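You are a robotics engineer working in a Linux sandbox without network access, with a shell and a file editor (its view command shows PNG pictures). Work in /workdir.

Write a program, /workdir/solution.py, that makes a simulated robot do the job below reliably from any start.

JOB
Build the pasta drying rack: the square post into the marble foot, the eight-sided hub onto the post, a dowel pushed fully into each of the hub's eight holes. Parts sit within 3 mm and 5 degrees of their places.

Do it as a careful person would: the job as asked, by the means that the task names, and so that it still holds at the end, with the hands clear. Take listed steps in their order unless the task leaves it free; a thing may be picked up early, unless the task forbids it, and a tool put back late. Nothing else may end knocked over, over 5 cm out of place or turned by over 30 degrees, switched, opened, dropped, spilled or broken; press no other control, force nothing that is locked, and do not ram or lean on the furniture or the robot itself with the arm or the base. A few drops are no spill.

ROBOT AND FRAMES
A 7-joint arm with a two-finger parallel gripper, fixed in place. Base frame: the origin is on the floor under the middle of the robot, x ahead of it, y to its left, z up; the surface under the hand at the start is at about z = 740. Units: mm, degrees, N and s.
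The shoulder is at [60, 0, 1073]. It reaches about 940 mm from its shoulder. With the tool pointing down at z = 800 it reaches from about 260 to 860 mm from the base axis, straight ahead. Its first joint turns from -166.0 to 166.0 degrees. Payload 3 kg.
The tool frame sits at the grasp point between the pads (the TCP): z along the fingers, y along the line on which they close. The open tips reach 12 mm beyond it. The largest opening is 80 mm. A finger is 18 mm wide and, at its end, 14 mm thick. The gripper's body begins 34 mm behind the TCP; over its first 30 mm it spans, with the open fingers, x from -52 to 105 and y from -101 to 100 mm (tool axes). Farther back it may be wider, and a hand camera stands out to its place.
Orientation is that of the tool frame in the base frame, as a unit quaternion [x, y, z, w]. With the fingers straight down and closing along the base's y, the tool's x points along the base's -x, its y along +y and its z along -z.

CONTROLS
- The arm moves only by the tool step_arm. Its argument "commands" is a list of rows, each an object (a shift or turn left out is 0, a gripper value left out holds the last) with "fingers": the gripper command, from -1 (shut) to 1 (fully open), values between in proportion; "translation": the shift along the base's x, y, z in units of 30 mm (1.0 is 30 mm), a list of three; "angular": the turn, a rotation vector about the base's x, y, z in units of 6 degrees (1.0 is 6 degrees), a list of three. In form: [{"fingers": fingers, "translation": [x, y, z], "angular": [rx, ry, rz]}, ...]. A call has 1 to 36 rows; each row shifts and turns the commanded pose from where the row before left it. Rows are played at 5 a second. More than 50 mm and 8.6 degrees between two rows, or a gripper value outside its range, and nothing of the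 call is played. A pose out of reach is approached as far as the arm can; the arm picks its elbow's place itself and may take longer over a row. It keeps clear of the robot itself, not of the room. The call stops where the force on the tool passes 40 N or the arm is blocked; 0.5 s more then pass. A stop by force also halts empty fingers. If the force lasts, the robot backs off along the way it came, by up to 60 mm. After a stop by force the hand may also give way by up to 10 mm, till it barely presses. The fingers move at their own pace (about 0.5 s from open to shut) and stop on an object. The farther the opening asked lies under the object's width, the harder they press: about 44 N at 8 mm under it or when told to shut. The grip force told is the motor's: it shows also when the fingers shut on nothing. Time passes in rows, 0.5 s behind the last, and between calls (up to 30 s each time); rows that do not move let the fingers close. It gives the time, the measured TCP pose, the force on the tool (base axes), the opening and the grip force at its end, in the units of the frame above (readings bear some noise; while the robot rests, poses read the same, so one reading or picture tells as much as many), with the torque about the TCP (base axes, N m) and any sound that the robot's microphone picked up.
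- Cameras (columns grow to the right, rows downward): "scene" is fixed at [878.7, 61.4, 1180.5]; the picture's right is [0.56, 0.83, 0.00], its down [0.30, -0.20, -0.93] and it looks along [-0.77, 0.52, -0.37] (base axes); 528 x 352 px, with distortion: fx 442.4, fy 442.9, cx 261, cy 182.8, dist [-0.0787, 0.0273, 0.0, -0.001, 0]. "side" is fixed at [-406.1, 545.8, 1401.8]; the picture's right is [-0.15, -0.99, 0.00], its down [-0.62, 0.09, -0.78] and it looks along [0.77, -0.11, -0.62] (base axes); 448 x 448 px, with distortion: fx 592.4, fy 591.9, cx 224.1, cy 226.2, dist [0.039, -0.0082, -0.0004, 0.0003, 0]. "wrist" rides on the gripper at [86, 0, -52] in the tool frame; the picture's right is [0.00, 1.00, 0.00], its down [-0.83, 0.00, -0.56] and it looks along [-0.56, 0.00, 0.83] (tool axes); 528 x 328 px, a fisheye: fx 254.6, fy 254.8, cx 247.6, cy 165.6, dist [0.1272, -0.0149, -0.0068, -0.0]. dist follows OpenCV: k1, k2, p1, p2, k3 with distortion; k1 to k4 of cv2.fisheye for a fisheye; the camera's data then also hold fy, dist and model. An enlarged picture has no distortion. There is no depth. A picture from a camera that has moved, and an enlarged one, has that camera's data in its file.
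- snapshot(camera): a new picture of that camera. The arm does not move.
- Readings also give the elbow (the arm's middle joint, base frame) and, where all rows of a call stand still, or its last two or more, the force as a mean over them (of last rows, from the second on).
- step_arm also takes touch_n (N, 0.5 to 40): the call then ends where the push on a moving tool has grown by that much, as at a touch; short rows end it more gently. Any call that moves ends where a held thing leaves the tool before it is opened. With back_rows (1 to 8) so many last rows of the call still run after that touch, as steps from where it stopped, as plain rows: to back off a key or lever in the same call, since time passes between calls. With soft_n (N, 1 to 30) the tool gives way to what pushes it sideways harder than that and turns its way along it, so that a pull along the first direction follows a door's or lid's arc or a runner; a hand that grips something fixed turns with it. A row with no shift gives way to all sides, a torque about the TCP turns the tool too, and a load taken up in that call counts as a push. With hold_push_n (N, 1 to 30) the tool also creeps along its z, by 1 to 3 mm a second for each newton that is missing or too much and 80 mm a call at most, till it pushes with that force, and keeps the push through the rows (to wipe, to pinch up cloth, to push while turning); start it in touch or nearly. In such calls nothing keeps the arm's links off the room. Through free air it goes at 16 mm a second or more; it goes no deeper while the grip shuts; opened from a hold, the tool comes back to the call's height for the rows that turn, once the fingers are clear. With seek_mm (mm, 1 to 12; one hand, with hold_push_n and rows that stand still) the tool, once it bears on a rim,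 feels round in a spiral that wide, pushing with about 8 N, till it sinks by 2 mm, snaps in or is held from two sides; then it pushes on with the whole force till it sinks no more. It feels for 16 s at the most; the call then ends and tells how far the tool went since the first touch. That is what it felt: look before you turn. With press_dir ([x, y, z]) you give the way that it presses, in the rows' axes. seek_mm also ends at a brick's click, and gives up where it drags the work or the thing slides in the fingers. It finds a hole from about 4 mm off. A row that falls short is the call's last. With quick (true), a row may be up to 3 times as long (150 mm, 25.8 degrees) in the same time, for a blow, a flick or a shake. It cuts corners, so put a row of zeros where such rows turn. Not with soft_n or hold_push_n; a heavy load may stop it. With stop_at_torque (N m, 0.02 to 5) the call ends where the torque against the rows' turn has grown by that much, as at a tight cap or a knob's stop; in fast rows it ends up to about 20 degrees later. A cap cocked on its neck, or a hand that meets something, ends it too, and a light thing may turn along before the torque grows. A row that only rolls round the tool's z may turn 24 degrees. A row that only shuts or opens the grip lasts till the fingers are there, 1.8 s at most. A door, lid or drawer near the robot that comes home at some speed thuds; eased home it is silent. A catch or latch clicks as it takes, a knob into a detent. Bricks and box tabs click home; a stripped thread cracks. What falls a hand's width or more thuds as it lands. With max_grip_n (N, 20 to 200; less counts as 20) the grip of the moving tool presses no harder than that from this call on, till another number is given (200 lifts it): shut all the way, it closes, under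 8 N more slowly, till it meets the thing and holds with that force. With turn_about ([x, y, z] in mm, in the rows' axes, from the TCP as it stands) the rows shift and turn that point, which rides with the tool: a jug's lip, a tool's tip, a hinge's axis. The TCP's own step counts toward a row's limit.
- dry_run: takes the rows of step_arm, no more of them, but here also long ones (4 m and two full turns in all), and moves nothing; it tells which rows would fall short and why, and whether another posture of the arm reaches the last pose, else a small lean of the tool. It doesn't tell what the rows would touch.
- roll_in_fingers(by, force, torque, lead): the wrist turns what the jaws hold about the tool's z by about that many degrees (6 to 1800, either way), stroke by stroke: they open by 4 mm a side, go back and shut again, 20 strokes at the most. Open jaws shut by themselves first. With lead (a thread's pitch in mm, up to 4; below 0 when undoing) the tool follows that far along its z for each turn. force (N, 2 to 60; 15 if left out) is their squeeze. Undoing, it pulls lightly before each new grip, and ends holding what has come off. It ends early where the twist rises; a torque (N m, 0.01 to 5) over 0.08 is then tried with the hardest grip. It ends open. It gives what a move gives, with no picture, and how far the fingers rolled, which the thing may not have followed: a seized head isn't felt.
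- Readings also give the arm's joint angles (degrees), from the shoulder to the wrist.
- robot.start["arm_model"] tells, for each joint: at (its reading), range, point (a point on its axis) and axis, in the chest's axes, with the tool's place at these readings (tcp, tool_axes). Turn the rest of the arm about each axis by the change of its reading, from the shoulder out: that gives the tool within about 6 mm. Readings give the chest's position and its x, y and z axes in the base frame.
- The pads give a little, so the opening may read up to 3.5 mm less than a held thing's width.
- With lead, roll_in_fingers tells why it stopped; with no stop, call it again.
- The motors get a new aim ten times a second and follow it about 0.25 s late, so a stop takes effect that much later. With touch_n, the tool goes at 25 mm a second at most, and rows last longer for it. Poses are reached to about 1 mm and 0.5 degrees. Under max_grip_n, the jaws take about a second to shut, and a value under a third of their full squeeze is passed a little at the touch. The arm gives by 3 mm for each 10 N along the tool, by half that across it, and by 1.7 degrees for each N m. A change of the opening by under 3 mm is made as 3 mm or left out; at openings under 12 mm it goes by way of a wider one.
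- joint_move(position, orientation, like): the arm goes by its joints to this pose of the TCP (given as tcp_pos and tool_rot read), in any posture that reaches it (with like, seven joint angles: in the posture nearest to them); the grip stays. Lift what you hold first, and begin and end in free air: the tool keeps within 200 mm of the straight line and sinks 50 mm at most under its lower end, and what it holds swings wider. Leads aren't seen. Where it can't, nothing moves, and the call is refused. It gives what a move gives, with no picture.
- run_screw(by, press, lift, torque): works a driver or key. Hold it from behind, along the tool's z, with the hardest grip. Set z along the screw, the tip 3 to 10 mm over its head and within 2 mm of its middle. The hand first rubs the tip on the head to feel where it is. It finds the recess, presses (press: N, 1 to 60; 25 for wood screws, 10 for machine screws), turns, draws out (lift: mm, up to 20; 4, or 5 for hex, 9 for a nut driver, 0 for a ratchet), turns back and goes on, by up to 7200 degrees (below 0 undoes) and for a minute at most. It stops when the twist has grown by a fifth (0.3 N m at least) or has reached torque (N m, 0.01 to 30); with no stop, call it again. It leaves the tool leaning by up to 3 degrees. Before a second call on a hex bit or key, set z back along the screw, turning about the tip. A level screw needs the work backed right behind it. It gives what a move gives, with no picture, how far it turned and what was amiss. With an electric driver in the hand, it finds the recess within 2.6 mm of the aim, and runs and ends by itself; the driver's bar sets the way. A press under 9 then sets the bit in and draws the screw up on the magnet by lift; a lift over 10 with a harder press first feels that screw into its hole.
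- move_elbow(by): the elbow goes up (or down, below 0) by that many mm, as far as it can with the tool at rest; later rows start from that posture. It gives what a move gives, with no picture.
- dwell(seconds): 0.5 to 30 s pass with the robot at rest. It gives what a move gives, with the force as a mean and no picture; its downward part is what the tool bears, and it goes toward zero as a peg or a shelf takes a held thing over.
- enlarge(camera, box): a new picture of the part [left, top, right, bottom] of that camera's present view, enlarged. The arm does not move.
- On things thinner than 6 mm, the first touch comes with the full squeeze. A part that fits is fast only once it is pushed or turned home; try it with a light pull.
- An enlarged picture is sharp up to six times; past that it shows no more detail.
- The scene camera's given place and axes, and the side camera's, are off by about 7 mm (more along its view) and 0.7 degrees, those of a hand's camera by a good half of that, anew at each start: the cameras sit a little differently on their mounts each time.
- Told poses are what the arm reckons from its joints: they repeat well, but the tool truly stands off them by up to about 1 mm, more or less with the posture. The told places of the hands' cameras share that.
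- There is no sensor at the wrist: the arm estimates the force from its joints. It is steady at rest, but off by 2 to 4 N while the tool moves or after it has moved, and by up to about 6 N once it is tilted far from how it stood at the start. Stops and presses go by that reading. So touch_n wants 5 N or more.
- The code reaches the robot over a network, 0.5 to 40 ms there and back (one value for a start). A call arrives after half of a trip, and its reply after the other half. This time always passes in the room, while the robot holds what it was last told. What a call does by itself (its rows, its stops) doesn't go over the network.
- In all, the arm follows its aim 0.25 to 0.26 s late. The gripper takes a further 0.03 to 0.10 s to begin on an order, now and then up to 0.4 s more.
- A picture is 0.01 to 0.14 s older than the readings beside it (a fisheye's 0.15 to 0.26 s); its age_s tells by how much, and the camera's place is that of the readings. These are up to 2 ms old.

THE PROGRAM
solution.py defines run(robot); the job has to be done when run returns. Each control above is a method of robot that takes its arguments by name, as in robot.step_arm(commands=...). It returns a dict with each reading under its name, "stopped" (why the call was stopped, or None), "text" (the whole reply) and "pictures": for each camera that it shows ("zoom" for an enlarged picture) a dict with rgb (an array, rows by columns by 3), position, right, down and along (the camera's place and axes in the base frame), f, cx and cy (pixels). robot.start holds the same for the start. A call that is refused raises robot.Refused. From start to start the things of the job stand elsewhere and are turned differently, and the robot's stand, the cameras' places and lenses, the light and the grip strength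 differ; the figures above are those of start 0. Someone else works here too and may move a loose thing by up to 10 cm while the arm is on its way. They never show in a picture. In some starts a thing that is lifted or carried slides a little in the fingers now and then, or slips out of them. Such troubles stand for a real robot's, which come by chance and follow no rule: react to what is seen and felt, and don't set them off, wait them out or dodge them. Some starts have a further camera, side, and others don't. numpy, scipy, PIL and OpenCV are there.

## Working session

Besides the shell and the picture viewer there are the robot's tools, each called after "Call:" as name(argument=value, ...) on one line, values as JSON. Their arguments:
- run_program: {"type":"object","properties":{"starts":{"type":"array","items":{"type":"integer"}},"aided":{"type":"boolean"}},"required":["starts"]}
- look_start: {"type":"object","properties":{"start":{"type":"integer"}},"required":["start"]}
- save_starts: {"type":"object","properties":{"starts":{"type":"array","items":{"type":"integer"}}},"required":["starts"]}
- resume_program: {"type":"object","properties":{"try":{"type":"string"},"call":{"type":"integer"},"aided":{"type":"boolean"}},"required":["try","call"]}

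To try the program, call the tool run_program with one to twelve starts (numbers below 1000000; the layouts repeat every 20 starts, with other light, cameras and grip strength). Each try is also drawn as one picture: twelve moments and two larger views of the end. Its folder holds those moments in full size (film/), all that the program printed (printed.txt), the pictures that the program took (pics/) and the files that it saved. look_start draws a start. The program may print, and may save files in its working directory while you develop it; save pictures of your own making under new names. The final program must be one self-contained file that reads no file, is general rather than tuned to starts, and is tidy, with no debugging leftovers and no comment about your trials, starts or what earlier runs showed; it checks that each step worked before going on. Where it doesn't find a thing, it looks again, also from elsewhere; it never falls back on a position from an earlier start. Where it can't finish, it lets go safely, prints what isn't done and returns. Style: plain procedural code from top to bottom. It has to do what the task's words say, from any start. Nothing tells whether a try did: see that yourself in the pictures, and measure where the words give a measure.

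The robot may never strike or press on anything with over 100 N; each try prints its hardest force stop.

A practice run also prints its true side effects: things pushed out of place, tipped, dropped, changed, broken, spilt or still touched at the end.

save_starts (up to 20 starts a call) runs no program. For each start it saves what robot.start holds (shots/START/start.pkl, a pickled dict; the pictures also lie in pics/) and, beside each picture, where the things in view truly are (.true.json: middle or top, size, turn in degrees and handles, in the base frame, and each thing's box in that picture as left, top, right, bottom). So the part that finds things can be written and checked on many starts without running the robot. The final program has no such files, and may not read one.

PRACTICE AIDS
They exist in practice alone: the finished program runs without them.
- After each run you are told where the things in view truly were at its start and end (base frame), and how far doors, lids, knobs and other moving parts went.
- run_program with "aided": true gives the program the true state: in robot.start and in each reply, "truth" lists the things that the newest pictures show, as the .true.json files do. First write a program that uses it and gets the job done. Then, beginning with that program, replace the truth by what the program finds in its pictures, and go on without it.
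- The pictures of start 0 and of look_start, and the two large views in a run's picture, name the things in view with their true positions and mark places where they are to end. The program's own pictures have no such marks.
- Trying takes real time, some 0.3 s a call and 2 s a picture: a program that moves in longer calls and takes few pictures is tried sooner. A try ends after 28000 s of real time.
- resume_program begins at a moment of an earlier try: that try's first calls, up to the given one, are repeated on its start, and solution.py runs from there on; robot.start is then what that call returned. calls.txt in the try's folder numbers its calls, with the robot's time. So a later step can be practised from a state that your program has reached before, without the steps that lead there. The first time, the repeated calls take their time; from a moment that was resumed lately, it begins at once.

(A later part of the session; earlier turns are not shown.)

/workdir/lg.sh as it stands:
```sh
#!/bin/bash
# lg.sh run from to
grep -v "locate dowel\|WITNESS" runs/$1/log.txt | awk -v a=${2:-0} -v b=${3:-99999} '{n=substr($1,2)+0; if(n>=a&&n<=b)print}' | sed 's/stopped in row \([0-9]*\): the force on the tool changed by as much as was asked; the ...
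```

```bash
cd /workdir; cat src/30_vision.py
```

```text
# ---------------------------------------------------------------- pictures

def make_view(picture):
    """A picture with its camera's data."""
    told = pose(picture["position"], np.column_stack([picture["right"], picture["down"], picture["along"]]))
    rgb = picture["rgb"].astype(np.float32)
    return SimpleNamespace(
        told=told, camera=told, rgb=rgb, smooth=cv2.GaussianBlur(rgb, (0, 0), 0.9),
        focal=np.array([picture["f"], picture.get("fy", picture["f"])]),
        centre=np.array([picture["cx"], picture["cy"]]), size=np.array(rgb.shape[1::-1]),
        model=picture.get("model"), dist=picture.get("dist"), tcp=told, boxes=[], beads=np.zeros((0, 4)))


def screened(view, beads):
    """The view, with these beads known to stand in the way."""
    if view is not None:
        view.beads = np.vstack([view.beads, beads])
    return view


def project(view, points):
    c = (np.asarray(points, float) - view.camera[:3, 3]) @ view.camera[:3, :3]
    if view.model == "fisheye":
        k = view.dist
        r = np.maximum(np.linalg.norm(c[..., :2], axis=-1, keepdims=True), 1e-9)
        t = np.minimum(np.arctan2(r, c[..., 2:]), 1.45)
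        flat = c[..., :2] / r * t * (1 + t ** 2 * (k[0] + t ** 2 * (k[1] + t ** 2 * (k[2] + t ** 2 * k[3]))))
    else:
        flat = c[..., :2] / np.maximum(c[..., 2:], 1e-3)
    return flat * view.focal + view.centre


def in_picture(view, pixels, margin=3):
    return ((pixels > margin) & (pixels < view.size - 1 - margin)).all(-1)


def sample(image, pixels):
    pixels = np.clip(pixels, -1e4, 1e4).astype(np.float32)
    return cv2.remap(image, pixels[..., 0], pixels[..., 1], cv2.INTER_LINEAR, borderMode=cv2.BORDER_REPLICATE)


def past_beads(eye, points, beads):
    """Which points the eye sees past the beads."""
    length = np.linalg.norm(points - eye, axis=1, keepdims=True)
    middles = beads[:, :3] - eye
    along = (points - eye) / length @ middles.T
    return ~(((middles ** 2).sum(1) - along ** 2 < beads[:, 3] ** 2) & (along > 0) & (along < length)).any(1)


def unblocked(view, points):
    """Which points the camera sees past the fingers and what they hold."""
    free = past_beads(view.camera[:3, 3], points, view.beads)
    eye = place(inverse(view.tcp), view.camera[:3, 3])
    rays = place(inverse(view.tcp), points) - eye
    for box in view.boxes:
        shares = (box - eye)[:, None] / np.where(abs(rays) < 1e-9, 1e-9, rays)
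        free &= shares.min(0).max(1) > np.minimum(shares.max(0).min(1), 1)
    return free


# ---------------------------------------------------------------- the parts' edges

def line_edge(a, b, count):
    points = np.linspace(a, b, count + 2)[1:-1]
    return points, np.tile(unit(np.subtract(b, a)), (count, 1))


def polygon_edge(sides, half, z, count):
    """Points, tangents and outward normals of a level regular polygon."""
    normals = np.repeat([heading(360 * i / sides) for i in range(sides)], count, 0)
    tangents = np.cross(Z, normals)
    along = np.tile(np.linspace(-0.8, 0.8, count), sides)[:, None] * half * np.tan(np.pi / sides)
    return normals * half + tangents * along + Z * z, tangents, normals


def circle_edge(middle, u, v, radius, count):
    a = np.arange(count)[:, None] * 2 * np.pi / count
    normals = np.cos(a) * u + np.sin(a) * v
    return middle + radius * normals, np.cos(a) * v - np.sin(a) * u, normals


def facing(eye, edge):
    """The cosine under which the eye sees the face at each point of an edge."""
    return (unit(eye - edge[0]) * edge[2]).sum(1)


def pick(edge, chosen):
    return edge[0][chosen], edge[1][chosen]


def join(edges):
    return np.vstack([e[0] for e in edges]), np.vstack([e[1] for e in edges])


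def foot_edges(eye):
    top = polygon_edge(4, COLLAR_HALF - 0.25, COLLAR_TOP, 10)
    base = polygon_edge(4, COLLAR_HALF - 0.25, MARBLE_TOP, 5)
    rim = circle_edge(Z * (MARBLE_TOP - 1.0), X, Y, FOOT_RADIUS - 0.6, 48)
    return join([polygon_edge(4, SOCKET_HALF, COLLAR_TOP, 14), pick(top, facing(eye, top) < -0.05),
                 pick(base, facing(eye, base) > 0.15), pick(rim, facing(eye, rim) < -0.2)])


def hub_edges(eye):
    top = polygon_edge(8, HUB_HALF - 0.1, HUB_TOP - 0.1, 10)
    under = polygon_edge(8, HUB_HALF - 0.1, HUB_UNDERSIDE + 0.3, 6)
    knob = np.array([[0, 0, z, KNOB_RADIUS + 3] for z in (HUB_TOP + 2, HUB_TOP + 10, KNOB_TOP - 8)])
    side = facing(eye, top)
    edges = [pick(top, ((side < -0.03) | (side > 0.25)) & past_beads(eye, top[0], knob)),
             pick(under, facing(eye, under) > 0.15), circle_edge(Z * KNOB_TOP, X, Y, KNOB_RADIUS - 3.0, 20)]
    for k in range(8):
        out = heading(45 * k)
        middle = out * HUB_HALF + Z * HOLE_HEIGHT
        if unit(eye - middle) @ out > 0.3:
            edges.append(circle_edge(middle, np.cross(Z, out), Z, HOLE_RADIUS, 14))
    return join(edges)


def collar_edges(eye):
    """The outline of the square collar under the hub, as far as it shows beneath the octagon."""
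    bottom = polygon_edge(4, COLLAR_HALF, 0.0, 14)
    edges = [pick(bottom, facing(eye, bottom) > 0.1)]
    for k in range(4):
        if (eye @ heading(90 * k) > COLLAR_HALF) != (eye @ heading(90 * k + 90) > COLLAR_HALF):
            corner = heading(90 * k + 45) * COLLAR_HALF * np.sqrt(2)
            edges.append(line_edge(corner, corner + Z * HUB_UNDERSIDE, 14))
    points, tangents = join(edges)
    crossing = points + (eye - points) * (HUB_UNDERSIDE - points[:, 2:]) / (eye[2] - points[:, 2:])
    return pick((points, tangents), np.linalg.norm(crossing[:, :2], axis=1) > 1.1 * HUB_HALF)


def post_edges(eye):
    """The outline of the post, whose edges are rounded."""
    half = np.array([POST_HALF, POST_HALF, POST_LENGTH / 2])
    edges = []
    for i, j, k, count, rounding in ((0, 1, 2, 80, 1.2), (0, 2, 1, 12, 3.0), (1, 2, 0, 12, 3.0)):
        for si, sj in ((1, 1), (1, -1), (-1, 1), (-1, -1)):
            if (si * eye[i] > half[i]) != (sj * eye[j] > half[j]):
                corner = np.zeros(3)
                corner[[i, j]] = si * (half[i] - rounding), sj * (half[j] - rounding)
                along = np.eye(3)[k]
                out = unit(np.cross(along, eye - corner))
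                corner = corner + out * rounding * np.sign(out @ corner)
                edges.append(line_edge(corner - along * (half[k] - 2), corner + along * (half[k] - 2), count))
    return join(edges)


def lying_post_edges(eye):
    """The post with its x up. Its side lies in shadow, so the top face's edge shows better than the lower one."""
    edge = post_edges(eye)
    lower = (edge[0][:, 0] < 0) & (abs(edge[1][:, 2]) > 0.5)
    if not lower.any():
        return edge
    upper, half = np.array([1, np.sign(eye[1]), 0]) * (POST_HALF - 0.5), Z * (POST_LENGTH / 2 - 2)
    kept = (abs(eye[1]) > 0.3 * eye[0]) & (np.arange(len(lower)) % 2 == 0)
    return join([line_edge(upper - half, upper + half, 80), pick(edge, ~lower | kept)])


def stand_edges(eye):
    """The foot's edges that show past the post standing in it, and the lower part of that post."""
    post = in_socket(np.eye(4))
    points, tangents = post_edges(place(inverse(post), eye))
    sides, foot = (place(post, points), tangents @ post[:3, :3].T), foot_edges(eye)
    return join([pick(foot, past_beads(eye, foot[0], beads_at(POST, post))),
                 pick(sides, abs(sides[0][:, 2] - COLLAR_TOP - 35) < 30)])


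def dowel_edges(eye):
    """The outline of a dowel, whose ends are chamfered."""
    chamfer = 1.5
    half = DOWEL_LENGTH / 2
    toward, across = level(eye), np.cross(Z, level(eye))
    lean = min(DOWEL_RADIUS / np.hypot(eye[0], eye[1]), 0.9)
    edges = []
    for s in (1, -1):
        side = DOWEL_RADIUS * (lean * toward + s * np.sqrt(1 - lean ** 2) * across)
        edges.append(line_edge(side - Z * (half - 2), side + Z * (half - 2), 80))
        height = s * eye[2] - half
        inset = 0 if abs(height) < np.hypot(eye[0], eye[1]) else chamfer
        rim = circle_edge(Z * s * (half - inset), toward, across, DOWEL_RADIUS - chamfer + inset, 40)
        edges.append(pick(rim, rim[2] @ toward * np.sign(height) < -0.3))
    return join(edges)


def spoke_edges(eye):
    """The outline of a dowel as far as it stands out of the hub."""
    edge = dowel_edges(eye)
    return pick(edge, edge[0][:, 2] > 2 * HOLE_DEPTH - DOWEL_LENGTH / 2)


def end_edges(model):
    """Of a bar's edges, those that run across it."""
    def edges(eye):
        edge = model(eye)
        return pick(edge, abs(edge[1][:, 2]) < 0.5)
    return edges


# ---------------------------------------------------------------- fitting edges

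def expected_edges(view, model, T):
    """The model's edge points that the view should show: in the base frame, in pixels, and their normals."""
    eye = view.camera[:3, 3]
    points, tangents = model(place(inverse(T), eye))
    points, tangents = place(T, points), tangents @ T[:3, :3].T
    pixels = project(view, points)
    shown = in_picture(view, pixels) & unblocked(view, points)
    normals = unit(project(view, points + 0.1 * tangents) - pixels)[:, ::-1] * [1, -1]
    return points[shown], pixels[shown], normals[shown]


def match_edges(view, model, T, reach):
    """Looks for the strongest edge within reach (mm) of each expected edge point."""
    points, pixels, normals = expected_edges(view, model, T)
    if len(points) == 0:
        return None
    scale = view.focal[0] / np.linalg.norm(points - view.camera[:3, 3], axis=1)
    span = np.maximum(reach * scale, 2.0)[:, None]
    steps = np.arange(-np.ceil(span.max()) - 1, np.ceil(span.max()) + 1.1, 0.5)
    line = pixels[:, None] + normals[:, None] * steps[:, None]
    sideways = (normals[:, ::-1] * [1, -1])[:, None]
    profile = sum(sample(view.smooth, line + k * sideways) for k in (-1.5, 0, 1.5)) / 3
    slope = np.linalg.norm(profile[:, 2:] - profile[:, :-2], axis=2)
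    steps = steps[1:-1]
    peaks = (slope[:, 1:-1] >= slope[:, :-2]) & (slope[:, 1:-1] > slope[:, 2:]) & (abs(steps[1:-1]) <= span)
    weight = np.sqrt(slope[:, 1:-1]) * peaks * np.exp(-0.5 * (steps[1:-1] / span) ** 2)
    best = weight.argmax(1) + 1
    a, b, c = (slope[np.arange(len(points)), best + k] for k in (-1, 0, 1))
    offset = steps[best] + 0.5 * np.clip(0.5 * (a - c) / np.minimum(a - 2 * b + c, -1e-6), -1, 1)
    found = (weight.max(1) > 0) & (b > 3.0)
    return SimpleNamespace(view=view, points=points, normals=normals, scale=scale, offset=offset, found=found,
                           pixels=pixels + offset[:, None] * normals)


def fit(views, model, start, shift_sd, turn_sd, reaches=(3.0, 2.0, 1.2, 0.7, 0.5), pivot=(0, 0, 0)):
    """The pose near start at which the model's edges lie on the pictures' edges, and the share that do.

    shift_sd and turn_sd tell how far it may differ from start along and about the part's own axes.
    """
    sd = np.r_[np.broadcast_to(shift_sd, 3), np.broadcast_to(turn_sd, 3)].astype(float)
    pivot = np.array(pivot, float)

    def moved(x):
        return start @ pose(x[:3] + pivot, turn(x[3:])) @ pose(-pivot)

    x = np.zeros(6)
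    for reach in reaches:
        matches = [m for m in (match_edges(v, model, moved(x), reach) for v in views) if m]
        if sum(m.found.sum() for m in matches) < 12:
            return start, 0.0
        local = [place(inverse(moved(x)), m.points[m.found]) for m in matches]
        noise = np.concatenate([np.maximum(0.35, 0.2 * reach * m.scale[m.found]) for m in matches])

        def misses(x):
            T = moved(x)
            return np.concatenate([((project(m.view, place(T, p)) - m.pixels[m.found]) * m.normals[m.found]).sum(1)
                                   for m, p in zip(matches, local)]) / noise

        for _ in range(4):
            r = misses(x)
            J = np.column_stack([(misses(x + 0.01 * e) - r) / 0.01 for e in np.eye(6)])
            w = 0.1 / (1 + (r / 2) ** 2) ** 2
            x = x - np.linalg.solve(J.T @ (J * w[:, None]) + np.diag(sd ** -2), J.T @ (w * r) + x / sd ** 2)
    return moved(x), agreement(views, model, moved(x), 0.3 * len(views))


def agreement(views, model, T, tolerance=0.3, fewest=30):
    """The share of the expected edge points that have an edge within the tolerance (mm, or 0.7 pixels)."""
    matches = [m for m in (match_edges(v, model, T, 3 * tolerance) for v in views) if m]
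    hits = sum((m.found & (abs(m.offset) < np.maximum(0.7, tolerance * m.scale))).sum() for m in matches)
    return hits / max(sum(len(m.points) for m in matches), fewest)


def level_grid(reach, step):
    ticks = np.arange(-reach, reach + 0.1, step)
    return np.array([(a, b, 0) for a in ticks for b in ticks])


def edge_field(view, T, step):
    """Which way and how much the picture's colour changes, blurred to suit a search round T by steps (mm)."""
    blur = max(0.9, 0.6 * step * view.focal[0] / apart(T, view.camera))
    soft = cv2.GaussianBlur(np.sqrt(view.rgb + 10), (0, 0), blur)
    dx, dy = (cv2.Sobel(soft, -1, *d, scale=blur / 8) for d in ((1, 0), (0, 1)))
    return np.dstack([(dx * dx).sum(2), (dx * dy).sum(2), (dy * dy).sum(2)])


def edge_scores(view, field, points, normals, shifts):
    """For each shift of the points, how clearly the picture has edges there with these normals (0 to 1)."""
    if len(points) < 4:
        return np.zeros(len(shifts))
    pixels = project(view, points + shifts[:, None])
    g, (nx, ny) = sample(field, pixels), normals.T
    across = g[..., 0] * nx ** 2 + 2 * g[..., 1] * nx * ny + g[..., 2] * ny ** 2
    total = g[..., 0] + g[..., 2] + 1e-9
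    clear = (across / total) ** 4 * np.sqrt(total / (total + 0.3)) * in_picture(view, pixels, 1)
    return clear.sum(1) / max(len(points), 15)


def best_shift(view, model, guesses, shifts, step):
    """Tries each guessed pose with each shift. Gives the one whose edges match the picture best."""
    field = edge_field(view, guesses[0], step)
    best, best_score = guesses[0], 0.0
    for T in guesses:
        points, _, normals = expected_edges(view, model, T)
        scores = edge_scores(view, field, points[::2], normals[::2], shifts)
        if scores.max() > best_score:
            best, best_score = shifted(T, shifts[scores.argmax()]), scores.max()
    return best


def slide_to_ends(views, part, T, slides):
    """Slides a bar along its length to where its ends show best and its sides stop."""
    along = T[:3, 2]
    shifts, scores = slides[:, None] * along, -0.1 * abs(slides) / abs(slides).max()
    for view in views:
        field = edge_field(view, T, 1.0)
        points, _, normals = expected_edges(view, end_edges(part.edges), T)
        scores = scores + edge_scores(view, field, points, normals, shifts)
        points, _, normals = expected_edges(view, part.edges, T)
        z = (points - T[:3, 3]) @ along
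        last = abs(abs(z) - part.length / 2 + 11) < 8
        beyond = points[last] + np.sign(z[last, None]) * along * 22
        scores = scores + 0.5 * (edge_scores(view, field, points[last], normals[last], shifts)
                                 - edge_scores(view, field, beyond, normals[last], shifts))
    return shifted(T, shifts[scores.argmax()])


def roughness(view, part, T):
    """The share of a bar's length on which its colour changes in steps, unlike smooth wood's."""
    points = np.linspace(*ends(T, part.length - 16), int(part.length / 2))
    points = points + unit(view.camera[:3, 3] - points) * part.width / 2
    pixels = project(view, points)
    shown = in_picture(view, pixels) & unblocked(view, points)
    shade = np.log(sample(view.smooth, pixels[None])[0].mean(1) + 15)
    steps = abs(np.diff(shade))[shown[1:] & shown[:-1]]
    return (steps > 0.1).sum() / max(len(steps), 10)


# ---------------------------------------------------------------- spotting parts

MAP_STEP = 2.0


def top_map(view, middle, radius, z):
    """The picture laid onto the level plane at height z: its colours, where they are known, and the points."""
    ticks = np.arange(-radius, radius + 0.1, MAP_STEP)
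    gx, gy = np.meshgrid(middle[0] + ticks, middle[1] + ticks)
    points = np.dstack([gx, gy, np.full_like(gx, z)])
    pixels = project(view, points)
    known = in_picture(view, pixels, 1)
    known[known] = unblocked(view, points[known])
    return sample(view.smooth, pixels), known, points


def strongest(score, count, spacing):
    """The cells of the highest separate peaks."""
    score = score.astype(np.float32)
    cells = []
    for _ in range(count):
        row, column = np.unravel_index(score.argmax(), score.shape)
        if score[row, column] <= 0:
            break
        cells.append((row, column))
        cv2.circle(score, (int(column), int(row)), int(spacing / MAP_STEP), 0, -1)
    return cells


def find_blocks(view, part, middle, radius, floor):
    """Poses of the brown blobs that look like the foot or the hub, the likeliest first."""
    size, height, period = (HUB_HALF, HUB_TOP, 45) if part is HUB else (COLLAR_HALF, 45.0, 90)
    colours, known, points = top_map(view, middle, radius, floor + height)
    red, green, blue = np.log(colours + 12).transpose(2, 0, 1)
    brown = (np.clip(np.minimum(red - green, 2 * (green - blue)), 0, 0.45) * known).astype(np.float32)
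    blobs = (cv2.GaussianBlur(brown, (0, 0), 0.6 * size / MAP_STEP)
             - cv2.GaussianBlur(brown, (0, 0), 1.5 * size / MAP_STEP))
    found = []
    for cell in strongest(blobs - 0.03, 5, 60):
        guesses = [upright(np.r_[points[cell][:2], floor], yaw) for yaw in np.arange(0, period, 7.5)]
        T = best_shift(view, part.edges, guesses, level_grid(15, 2.5), 2.5)
        found.append(fit([view], part.edges, T, (10, 10, 6), (0.5, 0.5, 8)))
    return [T for T, quality in sorted(found, key=lambda item: -item[1]) if quality > 0.45]


def find_bars(view, middle, radius, z, length, width, count):
    """Poses of level, light wooden bars of about this size, the clearest first."""
    colours, known, points = top_map(view, middle, radius, z)
    if known.sum() < 100:
        return []
    wood = ((colours[..., 0] - colours[..., 2]) / np.median(colours[known].mean(1))).astype(np.float32)
    side = wood.shape[0]
    flank, cells = int(round((0.75 * width + 5) / MAP_STEP)), int(length / MAP_STEP) | 1
    best, best_angle = np.zeros_like(wood), np.zeros_like(wood)
    for angle in np.arange(0, 180, 2.5):
        M = cv2.getRotationMatrix2D(((side - 1) / 2, (side - 1) / 2), angle, 1)
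        valid = cv2.warpAffine(known.astype(np.float32), M, (side, side))
        patch = cv2.blur(cv2.warpAffine(wood, M, (side, side)), (3, max(1, int(width / 4)) | 1))
        ridge = patch - np.maximum(np.roll(patch, flank, 0), np.roll(patch, -flank, 0))
        ridge = valid * np.tanh(np.maximum(ridge, 0) / 0.25)
        beyond = cv2.blur(ridge, (7, 1))
        beyond = np.roll(beyond, cells // 2 + 5, 1) + np.roll(beyond, -(cells // 2 + 5), 1)
        score = cv2.blur(ridge, (cells, 1), borderType=cv2.BORDER_CONSTANT) - 0.2 * beyond
        score = cv2.warpAffine(score, M, (side, side), flags=cv2.INTER_LINEAR | cv2.WARP_INVERSE_MAP)
        best_angle[score > best] = angle
        best = np.maximum(best, score)
    bars = []
    while len(bars) < count and best.max() > 0.4:
        cell = np.unravel_index(best.argmax(), best.shape)
        bars.append(pose(points[cell], axes(heading(best_angle[cell]), Z)))
        parallel = abs(wrap(best_angle - best_angle[cell], 180)) < 20
        best[(distance_to_segment(points, *ends(bars[-1], 1.3 * length)) < width) & parallel] = 0
    return bars
```

View /workdir/tmp/m.jpg

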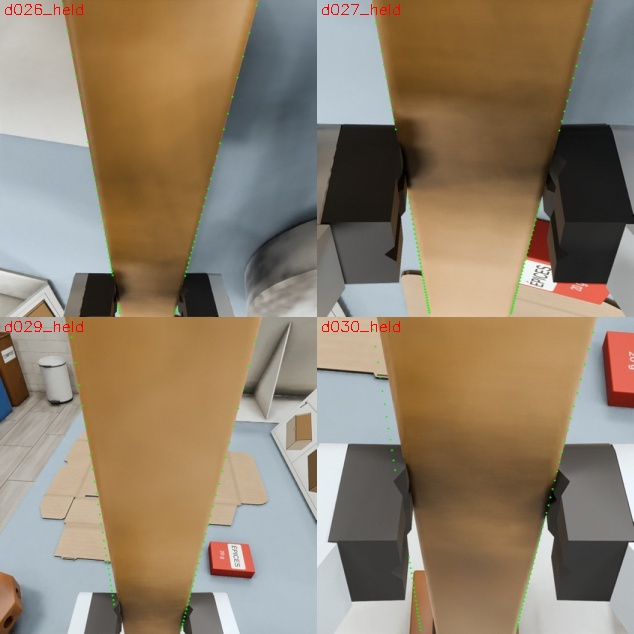

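```bash
cd /workdir; for r in 5 6 7 8 9 10 11 12 13 14 15 18; do echo "--- $r"; W=170 ./lg.sh 019_start$r | awk '/== stand_post/{f=1} /== pick_hub/{f=0} /== survey/{f=0} f' | grep -v "jump" | awk '/STOPPED/{c++; if(c<=3)print; next} {c=0;print}' | head -24; done
```

```text
--- 5
[75 90s] == stand_post cpu 9
[80 99s]   locate foot [270.  629.9 738.4] z[-0.001, -0.0, 1.0] x43.9 moved [ 0.8  0.6 -1.6] q 0.96 d037 TRUE  foot [269.0, 630.0, 767.0] yaw -46.0 tilt 0
[84 104s]   in hand post tip [-120.17    0.86   12.93] change [0.   1.01 0.32] turn [ 0.11  0.13 -0.11] op 23.4 q -0.88 d038 d039
[90 112s]    STOPPED step_arm {'touch_n': 14} row 6 touch F [0.9, 1.5, 2.1] tcp [260.4, 621.5, 913.7]
[93 116s]    STOPPED step_arm {'touch_n': 14} row 6 touch F [0.5, 0.3, 1.0] tcp [261.5, 623.7, 913.5]
[96 122s]    STOPPED step_arm {'touch_n': 14} row 15 touch F [-1.6, 4.3, -0.5] tcp [262.0, 621.1, 886.4]
[97 126s]   pressed (15, 3) {} [261.1 620.8 877. ] [-3.68  2.44 11.46]
[99 128s]   seat left 12.4 F [-2.99  6.05  2.12]
[102 132s]   locate foot with the post [269.6 629.3 739.7] z[-0.001, 0.001, 1.0] x44.5 moved [-0.4 -0.6  1.2] q 0.68 d040 TRUE  foot [269.0, 629.0, 767.0] yaw -46.0 tilt 
--- 6
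[76 98s] == stand_post cpu 10
[81 108s]   locate foot [369.5 541.6 738.2] z[0.001, 0.002, 1.0] x39.5 moved [-0.5  1.2 -1.8] q 0.94 d033 TRUE  foot [370.0, 541.0, 767.0] yaw -50.0 tilt 0
[85 112s]   in hand post tip [-119.2    -0.39   12.93] change [ 0.   -0.16 -0.19] turn [-0.03 -0.08 -0.01] op 23.6 q -0.94 d034 d035
[91 121s]    STOPPED step_arm {'touch_n': 14} row 6 touch F [2.0, -0.8, 0.9] tcp [378.4, 531.3, 910.1]
[94 125s]    STOPPED step_arm {'touch_n': 14} row 5 touch F [0.8, -1.7, -0.4] tcp [376.8, 532.9, 911.7]
[97 129s]    STOPPED step_arm {'touch_n': 14} row 6 touch F [1.5, -2.6, 0.0] tcp [378.3, 531.8, 910.5]
[128 176s]   seat left 52.8 F [ 1.42 -1.2  -2.95]
[129 180s] !! TROUBLE the post didn't go into the foot ['_run_module_as_main', '_run_code', 'build', 'stand_post'] q -0.94 d036 d037
[145 198s] == stand_post cpu 12
[152 210s]   locate foot [369.5 541.6 738.3] z[0.001, 0.001, 1.0] x39.6 moved [-0.5  1.  -3.5] q 0.95 d043 TRUE  foot [370.0, 541.0, 767.0] yaw -50.0 tilt 0
[156 215s]   in hand post tip [-119.19   -1.01   11.4 ] change [ 0.02 -0.62 -1.52] turn [-0.01 -0.83  0.27] op 23.6 q -0.95 d044 d045
[162 223s]    STOPPED step_arm {'touch_n': 14} row 6 touch F [1.8, -2.9, -0.8] tcp [378.3, 531.6, 910.0]
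[165 228s]    STOPPED step_arm {'touch_n': 14} row 6 touch F [2.1, -2.0, -0.1] tcp [377.7, 533.1, 911.1]
[168 232s]    STOPPED step_arm {'touch_n': 14} row 5 touch F [-0.1, -1.4, 0.1] tcp [379.1, 532.5, 911.5]
[172 243s]   pressed (15, 3) {} [377.7 530.5 862.5] [ 0.74 -0.88 13.68]
[173 245s]   seat left -0.8 F [2.7  3.02 1.86]
[176 248s]   locate foot with the post [369.9 539.7 740.8] z[0.003, 0.003, 1.0] x39.6 moved [ 0.3 -1.9  2.5] q 0.96 d046 TRUE  foot [370.0, 541.0, 767.0] yaw -51.0 tilt 0
--- 7
[66 87s] == stand_post cpu 9
[71 95s]   locate foot [319.6 624.5 738.2] z[-0.002, 0.002, 1.0] x38.9 moved [ 0.4  0.5 -1.5] q 0.94 d029 TRUE  foot [319.0, 624.0, 767.0] yaw -51.0 tilt 0
[75 99s]   in hand post tip [-118.88    0.29   29.57] change [0.01 0.15 0.05] turn [-0.01 -0.01 -0.06] op 23.6 q -0.96 d030 d031
[82 114s]   pressed (15, 3) {} [323.7 618.2 866.2] [ 0.   -8.46 13.32]
[85 118s]   seat left -0.2 F [ 2.11 -3.04 -3.22]
[88 122s]   locate foot with the post [319.5 623.7 740. ] z[-0.004, 0.005, 1.0] x38.9 moved [-0.  -0.8  1.8] q 0.94 d032 TRUE  foot [319.0, 624.0, 767.0] yaw -51.0 tilt 0
--- 8
[66 85s] == stand_post cpu 9
[70 91s]   locate foot [324.  492.5 738.5] z[-0.003, 0.002, 1.0] x52.2 moved [-0.1  0.5 -1.1] q 0.91 d030 TRUE  foot [324.0, 492.0, 767.0] yaw -38.0 tilt 0
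[74 96s]   in hand post tip [-115.84    0.25   52.15] change [ 1.02 -0.22 -0.59] turn [ 0.19 -0.22  0.02] op 23.9 q 0.96 d031 d032
[81 111s]   pressed (15, 3) {} [330.9 487.  868.3] [-1.29 -2.13 13.56]
[82 112s]   seat left -2.9 F [0.19 1.2  3.96]
[85 116s]   locate foot with the post [324.3 491.6 740.4] z[-0.005, 0.006, 1.0] x52.3 moved [ 0.2 -0.8  1.9] q 0.90 d033 TRUE  foot [324.0, 492.0, 767.0] yaw -38.0 tilt 0
--- 9
[64 88s] == stand_post cpu 6
[69 97s]   locate foot [380.  638.7 737.9] z[0.003, 0.001, 1.0] x44.8 moved [-0.2 -1.  -2.4] q 0.94 d027 TRUE  foot [380.0, 639.0, 767.0] yaw -45.0 tilt 0
[73 102s]   in hand post tip [-149.97   -0.57   17.61] change [ 0.   -0.12  0.05] turn [-0.03 -0.02 -0.04] op 23.7 q -0.92 d028 d029
[79 111s]    STOPPED step_arm {'touch_n': 14} row 6 touch F [2.4, -1.3, -1.8] tcp [369.7, 627.6, 943.2]
[82 115s]    STOPPED step_arm {'touch_n': 14} row 5 touch F [0.4, -2.3, -2.2] tcp [368.8, 627.2, 942.8]
[85 119s]    STOPPED step_arm {'touch_n': 14} row 5 touch F [1.1, -1.1, -0.4] tcp [369.7, 624.7, 944.9]
[116 163s]   seat left 51.7 F [ 1.49 -2.77 -4.72]
[117 166s] !! TROUBLE the post didn't go into the foot ['_run_module_as_main', '_run_code', 'build', 'stand_post'] q -0.92 d030 d031
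[130 176s] == stand_post cpu 9
[135 187s]   locate foot [381.3 638.9 736.8] z[0.001, 0.0, 1.0] x44.8 moved [ 2.4 -0.5 -1.1] q 0.94 d039 TRUE  foot [380.0, 639.0, 767.0] yaw -45.0 tilt 0
[139 192s]   in hand post tip [-148.37   -0.68   -4.98] change [  1.6   -0.11 -22.59] turn [-0.05 -8.72 -0.11] op 23.4 q -0.99 d040 d041
[141 192s]   in hand post tip [-148.37   -0.67   -5.03] change [ 0.01  0.01 -0.05] turn [0.01 0.01 0.02] op 23.4 q -0.99 d042 d043
[147 200s]    STOPPED step_arm {'touch_n': 14} row 5 touch F [1.2, -2.2, -2.9] tcp [371.8, 626.8, 945.4]
[150 204s]    STOPPED step_arm {'touch_n': 14} row 5 touch F [1.3, -1.8, -1.5] tcp [370.2, 628.7, 945.1]
[153 208s]    STOPPED step_arm {'touch_n': 14} row 5 touch F [1.8, -1.0, -3.5] tcp [370.8, 625.4, 944.9]
[184 251s]   seat left 54.3 F [-1.58 -0.64  1.51]
[185 254s] !! TROUBLE the post didn't go into the foot ['_run_module_as_main', '_run_code', 'build', 'stand_post'] q -0.99 d044 d045
[200 271s] == stand_post cpu 11
[207 284s]   locate foot [380.9 640.6 736.4] z[-0.004, 0.002, 1.0] x44.9 moved [ 1.9  1.3 -2.2] q 0.92 d052 TRUE  foot [380.0, 639.0, 767.0] yaw -45.0 tilt 0
[211 289s]   in hand post tip [-145.07   -0.55  -20.98] change [  3.3    0.12 -15.95] turn [ 0.05 -6.44  0.23] op 23.4 q -0.95 d053 d054
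[213 289s]   in hand post tip [-145.04   -0.52  -21.1 ] change [ 0.03  0.03 -0.13] turn [ 0.   -0.04 -0.01] op 23.4 q -0.97 d055 d056
[219 297s]    STOPPED step_arm {'touch_n': 14} row 5 touch F [-1.3, 0.5, -0.1] tcp [393.2, 629.6, 942.4]
[222 301s]    STOPPED step_arm {'touch_n': 14} row 4 touch F [-2.0, 2.3, -2.2] tcp [390.1, 630.8, 940.1]
[225 305s]    STOPPED step_arm {'touch_n': 14} row 5 touch F [-1.3, 1.1, -0.3] tcp [392.9, 630.9, 941.3]
--- 10
[80 90s] == stand_post cpu 10
[85 100s]   locate foot [309.1 563.7 738.2] z[-0.001, -0.0, 1.0] x43.2 moved [ 0.4 -0.5 -2.2] q 0.90 d039 TRUE  foot [309.0, 564.0, 767.0] yaw -47.0 tilt 0
[89 104s]   in hand post tip [-117.93   -0.41   32.  ] change [-0.05 -0.14 -0.29] turn [-0.02  0.01  0.  ] op 23.8 q -0.92 d040 d041
[95 112s]    STOPPED step_arm {'touch_n': 14} row 7 touch F [2.0, -1.4, 0.9] tcp [317.1, 556.2, 913.0]
[99 124s]   pressed (15, 3) {} [316.2 555.9 866.2] [ 0.81 -5.35 13.34]
[101 126s]   seat left 0.2 F [ 1.59 -2.29  2.69]
[104 131s]   locate foot with the post [309.4 562.8 740.3] z[0.0, 0.002, 1.0] x43.5 moved [ 0.3 -0.9  2.1] q 0.88 d042 TRUE  foot [309.0, 564.0, 767.0] yaw -47.0 tilt 0
--- 11
[59 76s] == stand_post cpu 7
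[64 86s]   locate foot [186.6 575.1 737.9] z[-0.003, -0.0, 1.0] x50.5 moved [ 0.1  1.3 -2.6] q 0.94 d026 TRUE  foot [186.0, 573.0, 767.0] yaw -40.0 tilt 0
[68 90s]   in hand post tip [-120.25    0.51   10.3 ] change [-0.    1.12 -0.07] turn [ 0.15 -0.16 -0.05] op 23.8 q -0.96 d027 d028
[74 98s]    STOPPED step_arm {'touch_n': 14} row 5 touch F [2.8, 0.8, -4.2] tcp [194.1, 567.7, 913.1]
[77 102s]    STOPPED step_arm {'touch_n': 14} row 5 touch F [1.4, 1.6, -4.1] tcp [193.6, 568.2, 912.5]
[80 106s]    STOPPED step_arm {'touch_n': 14} row 5 touch F [2.8, 1.2, -2.4] tcp [195.5, 568.7, 914.9]
[84 118s]   pressed (15, 3) {} [194.  566.7 865.6] [ 4.47 -1.67 13.76]
[86 120s]   seat left 1.5 F [ 3.83  3.37 -5.11]
[89 124s]   locate foot with the post [187.  573.3 740.5] z[-0.005, 0.003, 1.0] x50.4 moved [ 0.3 -1.8  2.6] q 0.94 d029 TRUE  foot [186.0, 573.0, 767.0] yaw -40.0 tilt 0
--- 12
[83 98s] == stand_post cpu 9
[88 109s]   locate foot [261.5 665.1 737.7] z[-0.0, 0.001, 1.0] x26.9 moved [ 0.6  0.7 -2.2] q 0.88 d041 TRUE  foot [261.0, 665.0, 767.0] yaw -153.0 tilt 0
[92 114s]   in hand post tip [-120.04   -0.38   13.03] change [ 0.   -0.87 -0.14] turn [-0.16  0.04 -0.09] op 23.7 q -0.93 d042 d043
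[98 126s]    STOPPED step_arm {'touch_n': 14} row 24 touch F [-0.7, -0.9, -1.2] tcp [266.9, 653.9, 864.9]
[99 129s]   pressed (15, 3) {} [266.8 654.3 864.8] [-1.57 -5.5  13.62]
[101 132s]   seat left 1.1 F [ 0.51 -0.31 -2.33]
[104 136s]   locate foot with the post [260.7 664.2 739.3] z[-0.002, 0.003, 1.0] x27.6 moved [-0.8 -0.9  1.6] q 0.85 d044 TRUE  foot [261.0, 665.0, 767.0] yaw -153.0 tilt
--- 13
[65 86s] == stand_post cpu 6
[70 97s]   locate foot [389.5 643.  739.4] z[-0.001, -0.002, 1.0] x50.3 moved [ 1.1  1.2 -1.6] q 0.93 d028 TRUE  foot [388.0, 641.0, 767.0] yaw 50.0 tilt 0
[74 101s]   in hand post tip [-134.     -1.33   33.57] change [-1.42 -0.61 -8.77] turn [ 0.14 -2.32  0.45] op 23.3 q -0.65 d029 d030
[80 110s]    STOPPED step_arm {'touch_n': 14} row 5 touch F [-2.0, 1.8, -2.6] tcp [401.8, 633.3, 933.6]
[83 114s]    STOPPED step_arm {'touch_n': 14} row 5 touch F [-2.0, 2.4, -3.8] tcp [399.9, 634.2, 933.4]
[86 118s]    STOPPED step_arm {'touch_n': 14} row 5 touch F [-1.8, 3.7, -4.2] tcp [403.0, 634.1, 933.7]
[117 160s]   seat left 52.3 F [-1.62  2.46 -4.83]
[118 164s] !! TROUBLE the post didn't go into the foot ['_run_module_as_main', '_run_code', 'build', 'stand_post'] q -0.65 d031 d032
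[135 184s] == stand_post cpu 9
[142 197s]   locate foot [389.4 642.3 740.3] z[0.0, -0.002, 1.0] x50.4 moved [ 1.5 -0.   0.8] q 0.92 d039 TRUE  foot [388.0, 641.0, 767.0] yaw 50.0 tilt 0
[146 201s]   in hand post tip [-134.75   -2.14   26.74] change [-0.75 -0.81 -6.83] turn [ 0.05 -2.65  0.31] op 23.1 q -0.72 d040 d041
[148 201s]   in hand post tip [-134.86   -2.52   25.38] change [-0.1  -0.39 -1.36] turn [ 0.03 -0.59  0.17] op 23.1 q -0.74 d042 d043
[154 210s]    STOPPED step_arm {'touch_n': 14} row 5 touch F [-1.3, 3.9, -2.8] tcp [401.8, 632.8, 932.8]
[157 214s]    STOPPED step_arm {'touch_n': 14} row 5 touch F [-1.6, 3.3, -2.6] tcp [399.3, 633.9, 932.7]
[160 218s]    STOPPED step_arm {'touch_n': 14} row 5 touch F [-2.3, 3.7, -2.7] tcp [402.7, 633.4, 932.4]
[191 264s]   seat left 52.5 F [-2.28  2.03 -5.52]
[192 267s] !! TROUBLE the post didn't go into the foot ['_run_module_as_main', '_run_code', 'build', 'stand_post'] q -0.74 d044 d045
[209 287s] == stand_post cpu 11
[216 300s]   locate foot [389.8 643.4 739.5] z[0.003, -0.003, 1.0] x50.4 moved [ 1.8  0.5 -0. ] q 0.89 d052 TRUE  foot [388.0, 641.0, 767.0] yaw 50.0 tilt 0
[220 304s]   in hand post tip [-134.91   -2.23   24.66] change [-0.05  0.29 -0.72] turn [ 0.01 -0.67 -0.1 ] op 23.1 q -0.71 d053 d054
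[226 312s]    STOPPED step_arm {'touch_n': 14} row 5 touch F [0.5, 2.4, -3.5] tcp [402.4, 632.9, 932.5]
[229 316s]    STOPPED step_arm {'touch_n': 14} row 5 touch F [-1.5, 3.6, -3.0] tcp [401.3, 634.4, 932.5]
[232 320s]    STOPPED step_arm {'touch_n': 14} row 5 touch F [-1.4, 2.2, -2.3] tcp [404.1, 634.0, 932.6]
[263 364s]   seat left 53.6 F [-1.83  2.92 -4.76]
--- 14
[61 90s] == stand_post cpu 8
[68 101s]   locate foot [305.9 636.6 737.8] z[-0.0, 0.001, 1.0] x40.2 moved [-0.2 -0.2 -3. ] q 0.95 d025 TRUE  foot [306.0, 636.0, 767.0] yaw -50.0 tilt 0
[72 106s]   in hand post tip [-165.64    0.71    7.24] change [-1.39 -0.42 -0.75] turn [-0.2  -0.58 -0.06] op 23.8 q 0.89 d026 d027
[78 117s]    STOPPED step_arm {'touch_n': 14} row 24 touch F [-0.3, 4.3, 0.5] tcp [299.7, 631.4, 913.1]
[79 120s]   pressed (15, 3) {} [300.  632.2 913.2] [-1.98 -0.02 13.67]
[81 123s]   seat left 3.9 F [-0.5   3.41  0.37]
[84 127s]   locate foot with the post [305.8 635.9 739. ] z[-0.001, 0.002, 1.0] x39.5 moved [-0.1 -0.6  1.2] q 0.71 d028 TRUE  foot [306.0, 636.0, 767.0] yaw -50.0 tilt 0
--- 15
[58 80s] == stand_post cpu 6
[63 90s]   locate foot [339.3 676.3 738.1] z[0.002, 0.001, 1.0] x54.8 moved [ 0.2  0.1 -2. ] q 0.94 d024 TRUE  foot [340.0, 675.0, 767.0] yaw -125.0 tilt 0
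[67 94s]   in hand post tip [-161.06    1.44   45.95] change [ 0.66 -0.79 -0.76] turn [-0.28 -0.19 -0.03] op 23.8 q 0.77 d025 d026
[74 109s]   pressed (15, 3) {} [331.4 663.8 912.9] [ 0.82 -3.51 13.73]
[77 113s]   seat left 2.4 F [ 1.5  -1.14 -1.77]
[80 117s]   locate foot with the post [339.2 676.  740.3] z[0.003, 0.002, 1.0] x54.4 moved [-0.1 -0.4  2.3] q 0.72 d027 TRUE  foot [340.0, 675.0, 767.0] yaw -125.0 tilt 0
--- 18
[89 101s] == stand_post cpu 10
[94 111s]   locate foot [353.6 679.2 738.7] z[-0.002, -0.001, 1.0] x40.3 moved [ 1.1 -0.5 -3.2] q 0.88 d045 TRUE  foot [353.0, 679.0, 767.0] yaw -50.0 tilt 0
[98 116s]   in hand post tip [-117.14    0.06   36.11] change [ 0.27 -1.18 -0.85] turn [-0.28 -1.02  0.07] op 23.5 q 0.95 d046 d047
[104 124s]    STOPPED step_arm {'touch_n': 14} row 7 touch F [-1.3, -0.8, -1.7] tcp [365.3, 666.8, 913.1]
[107 128s]    STOPPED step_arm {'touch_n': 14} row 6 touch F [-1.1, -1.2, -0.7] tcp [363.9, 667.2, 914.3]
[110 133s]    STOPPED step_arm {'touch_n': 14} row 7 touch F [-1.4, -0.2, -1.3] tcp [366.1, 667.3, 912.5]
[123 158s]   pressed (15, 3) {} [363.7 667.1 865.3] [ 1.   -0.74 13.32]
[126 162s]   seat left -0.7 F [ 1.01  2.58 -2.13]
[129 166s]   locate foot with the post [353.9 678.  740.8] z[-0.003, 0.003, 1.0] x40.4 moved [ 0.3 -1.3  2.1] q 0.90 d048 TRUE  foot [353.0, 679.0, 767.0] yaw -50.0 tilt 
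```

```bash
cd /workdir; ls shots | head -30; ls shots/3 shots/3/pics; cat mont.py; python3 - <<'E'
import glob,pickle,numpy as np
for i in range(20):
    s=pickle.load(open(f'shots/{i}/start.pkl','rb'))
    print(i,{k:(np.round(v['position']).tolist(),np.round(v['along'],2).tolist(),round(v['f']),v['rgb'].shape[:2],v.get('model')) for k,v in s['pictures'].items() if k!='wrist'})
E
SC=0.75 python3 mont.py tmp/m.jpg 4 $(for i in $(seq 0 19); do ls shots/$i/pics/*scene.png; done)
```

```text
0
1
10
11
12
13
14
15
16
17
18
19
2
3
4
5
6
7
8
9
shots/3:
pics
start.pkl

shots/3/pics:
000_scene.json
000_scene.png
000_scene.true.json
000_side.json
000_side.png
000_side.true.json
000_wrist.json
000_wrist.png
000_wrist.true.json
import sys,cv2,numpy as np
out,cols=sys.argv[1],int(sys.argv[2]); fs=sys.argv[3:]
import os
sc=float(os.environ.get('SC',1))
ims=[cv2.imread(f) for f in fs]
ims=[cv2.resize(i,None,fx=sc,fy=sc,interpolation=cv2.INTER_AREA) for i in ims]
H=max(i.shape[0] for i in ims);W=max(i.shape[1] for i in ims)
M=np.zeros((H*((len(ims)+cols-1)//cols),W*cols,3),np.uint8)
for k,im in enumerate(ims):
    cv2.putText(im,os.path.basename(fs[k])[:-4],(3,14),0,0.5,(0,0,255),1)
    M[k//cols*H:k//cols*H+im.shape[0],k%cols*W:k%cols*W+im.shape[1]]=im
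cv2.imwrite(out,M)
0 {'scene': ([879.0, 61.0, 1180.0], [-0.77, 0.52, -0.37], 442, (352, 528), 'radial'), 'side': ([-406.0, 546.0, 1402.0], [0.77, -0.11, -0.62], 592, (448, 448), 'radial')}
1 {'scene': ([1252.0, 76.0, 1096.0], [-0.92, 0.3, -0.24], 446, (352, 528), 'radial'), 'side': ([965.0, 1134.0, 1693.0], [-0.4, -0.61, -0.68], 599, (448, 448), 'radial')}
2 {'scene': ([46.0, 1264.0, 1057.0], [0.25, -0.94, -0.23], 419, (352, 528), 'radial'), 'side': ([-308.0, 515.0, 1500.0], [0.65, -0.03, -0.76], 496, (448, 448), 'radial')}
3 {'scene': ([995.0, 112.0, 1214.0], [-0.83, 0.4, -0.39], 446, (352, 528), 'radial'), 'side': ([129.0, 1089.0, 1385.0], [0.2, -0.75, -0.63], 450, (448, 448), 'radial')}
4 {'scene': ([658.0, 1114.0, 1081.0], [-0.4, -0.88, -0.25], 434, (352, 528), 'radial'), 'side': ([-276.0, 809.0, 1325.0], [0.67, -0.5, -0.55], 503, (448, 448), 'radial')}
5 {'scene': ([759.0, 1057.0, 1267.0], [-0.52, -0.69, -0.5], 438, (352, 528), 'radial'), 'side': ([27.0, 954.0, 1527.0], [0.28, -0.57, -0.77], 482, (448, 448), 'radial')}
6 {'scene': ([-304.0, 799.0, 1134.0], [0.8, -0.53, -0.28], 446, (352, 528), 'radial'), 'side': ([148.0, 1378.0, 1494.0], [0.16, -0.82, -0.55], 599, (448, 448), 'radial')}
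7 {'scene': ([1023.0, -27.0, 1195.0], [-0.8, 0.5, -0.34], 446, (352, 528), 'radial'), 'side': ([-18.0, 805.0, 1513.0], [0.4, -0.51, -0.76], 477, (448, 448), 'radial')}
8 {'scene': ([-26.0, 1073.0, 1102.0], [0.35, -0.9, -0.25], 446, (352, 528), 'radial'), 'side': ([748.0, -14.0, 1468.0], [-0.55, 0.42, -0.72], 530, (448, 448), 'radial')}
9 {'scene': ([-190.0, 1002.0, 1218.0], [0.64, -0.65, -0.4], 446, (352, 528), 'radial'), 'side': ([428.0, -114.0, 1421.0], [-0.16, 0.75, -0.64], 471, (448, 448), 'radial')}
10 {'scene': ([500.0, -329.0, 1101.0], [-0.3, 0.92, -0.25], 446, (352, 528), 'radial'), 'side': ([925.0, 354.0, 1391.0], [-0.75, 0.09, -0.66], 533, (448, 448), 'radial')}
11 {'scene': ([-19.0, 1111.0, 1258.0], [0.27, -0.81, -0.53], 430, (352, 528), 'radial'), 'side': ([663.0, 1213.0, 1670.0], [-0.35, -0.65, -0.68], 599, (448, 448), 'radial')}
12 {'scene': ([950.0, 150.0, 1105.0], [-0.85, 0.44, -0.28], 440, (352, 528), 'radial'), 'side': ([-120.0, 851.0, 1548.0], [0.39, -0.43, -0.81], 508, (448, 448), 'radial')}
13 {'scene': ([-440.0, 1150.0, 1390.0], [0.69, -0.6, -0.41], 446, (352, 528), 'radial'), 'side': ([266.0, 1093.0, 1425.0], [0.08, -0.73, -0.67], 441, (448, 448), 'radial')}
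14 {'scene': ([458.0, -265.0, 1160.0], [-0.23, 0.92, -0.33], 446, (352, 528), 'radial'), 'side': ([344.0, 1134.0, 1338.0], [-0.02, -0.78, -0.62], 554, (448, 448), 'radial')}
15 {'scene': ([761.0, -290.0, 1084.0], [-0.48, 0.86, -0.2], 446, (352, 528), 'radial'), 'side': ([-35.0, 760.0, 1614.0], [0.46, -0.36, -0.81], 475, (448, 448), 'radial')}
16 {'scene': ([-378.0, 826.0, 1199.0], [0.77, -0.52, -0.37], 446, (352, 528), 'radial'), 'side': ([669.0, 806.0, 1492.0], [-0.47, -0.45, -0.75], 488, (448, 448), 'radial')}
17 {'scene': ([-487.0, 1092.0, 1306.0], [0.71, -0.62, -0.34], 446, (352, 528), 'radial'), 'side': ([361.0, 1196.0, 1781.0], [-0.04, -0.62, -0.79], 599, (448, 448), 'radial')}
18 {'scene': ([492.0, -242.0, 1127.0], [-0.26, 0.92, -0.29], 446, (352, 528), 'radial'), 'side': ([338.0, 1113.0, 1498.0], [-0.1, -0.65, -0.75], 459, (448, 448), 'radial')}
19 {'scene': ([845.0, -90.0, 1261.0], [-0.57, 0.68, -0.45], 442, (352, 528), 'radial'), 'side': ([552.0, 1015.0, 1516.0], [-0.25, -0.6, -0.76], 488, (448, 448), 'radial')}
```

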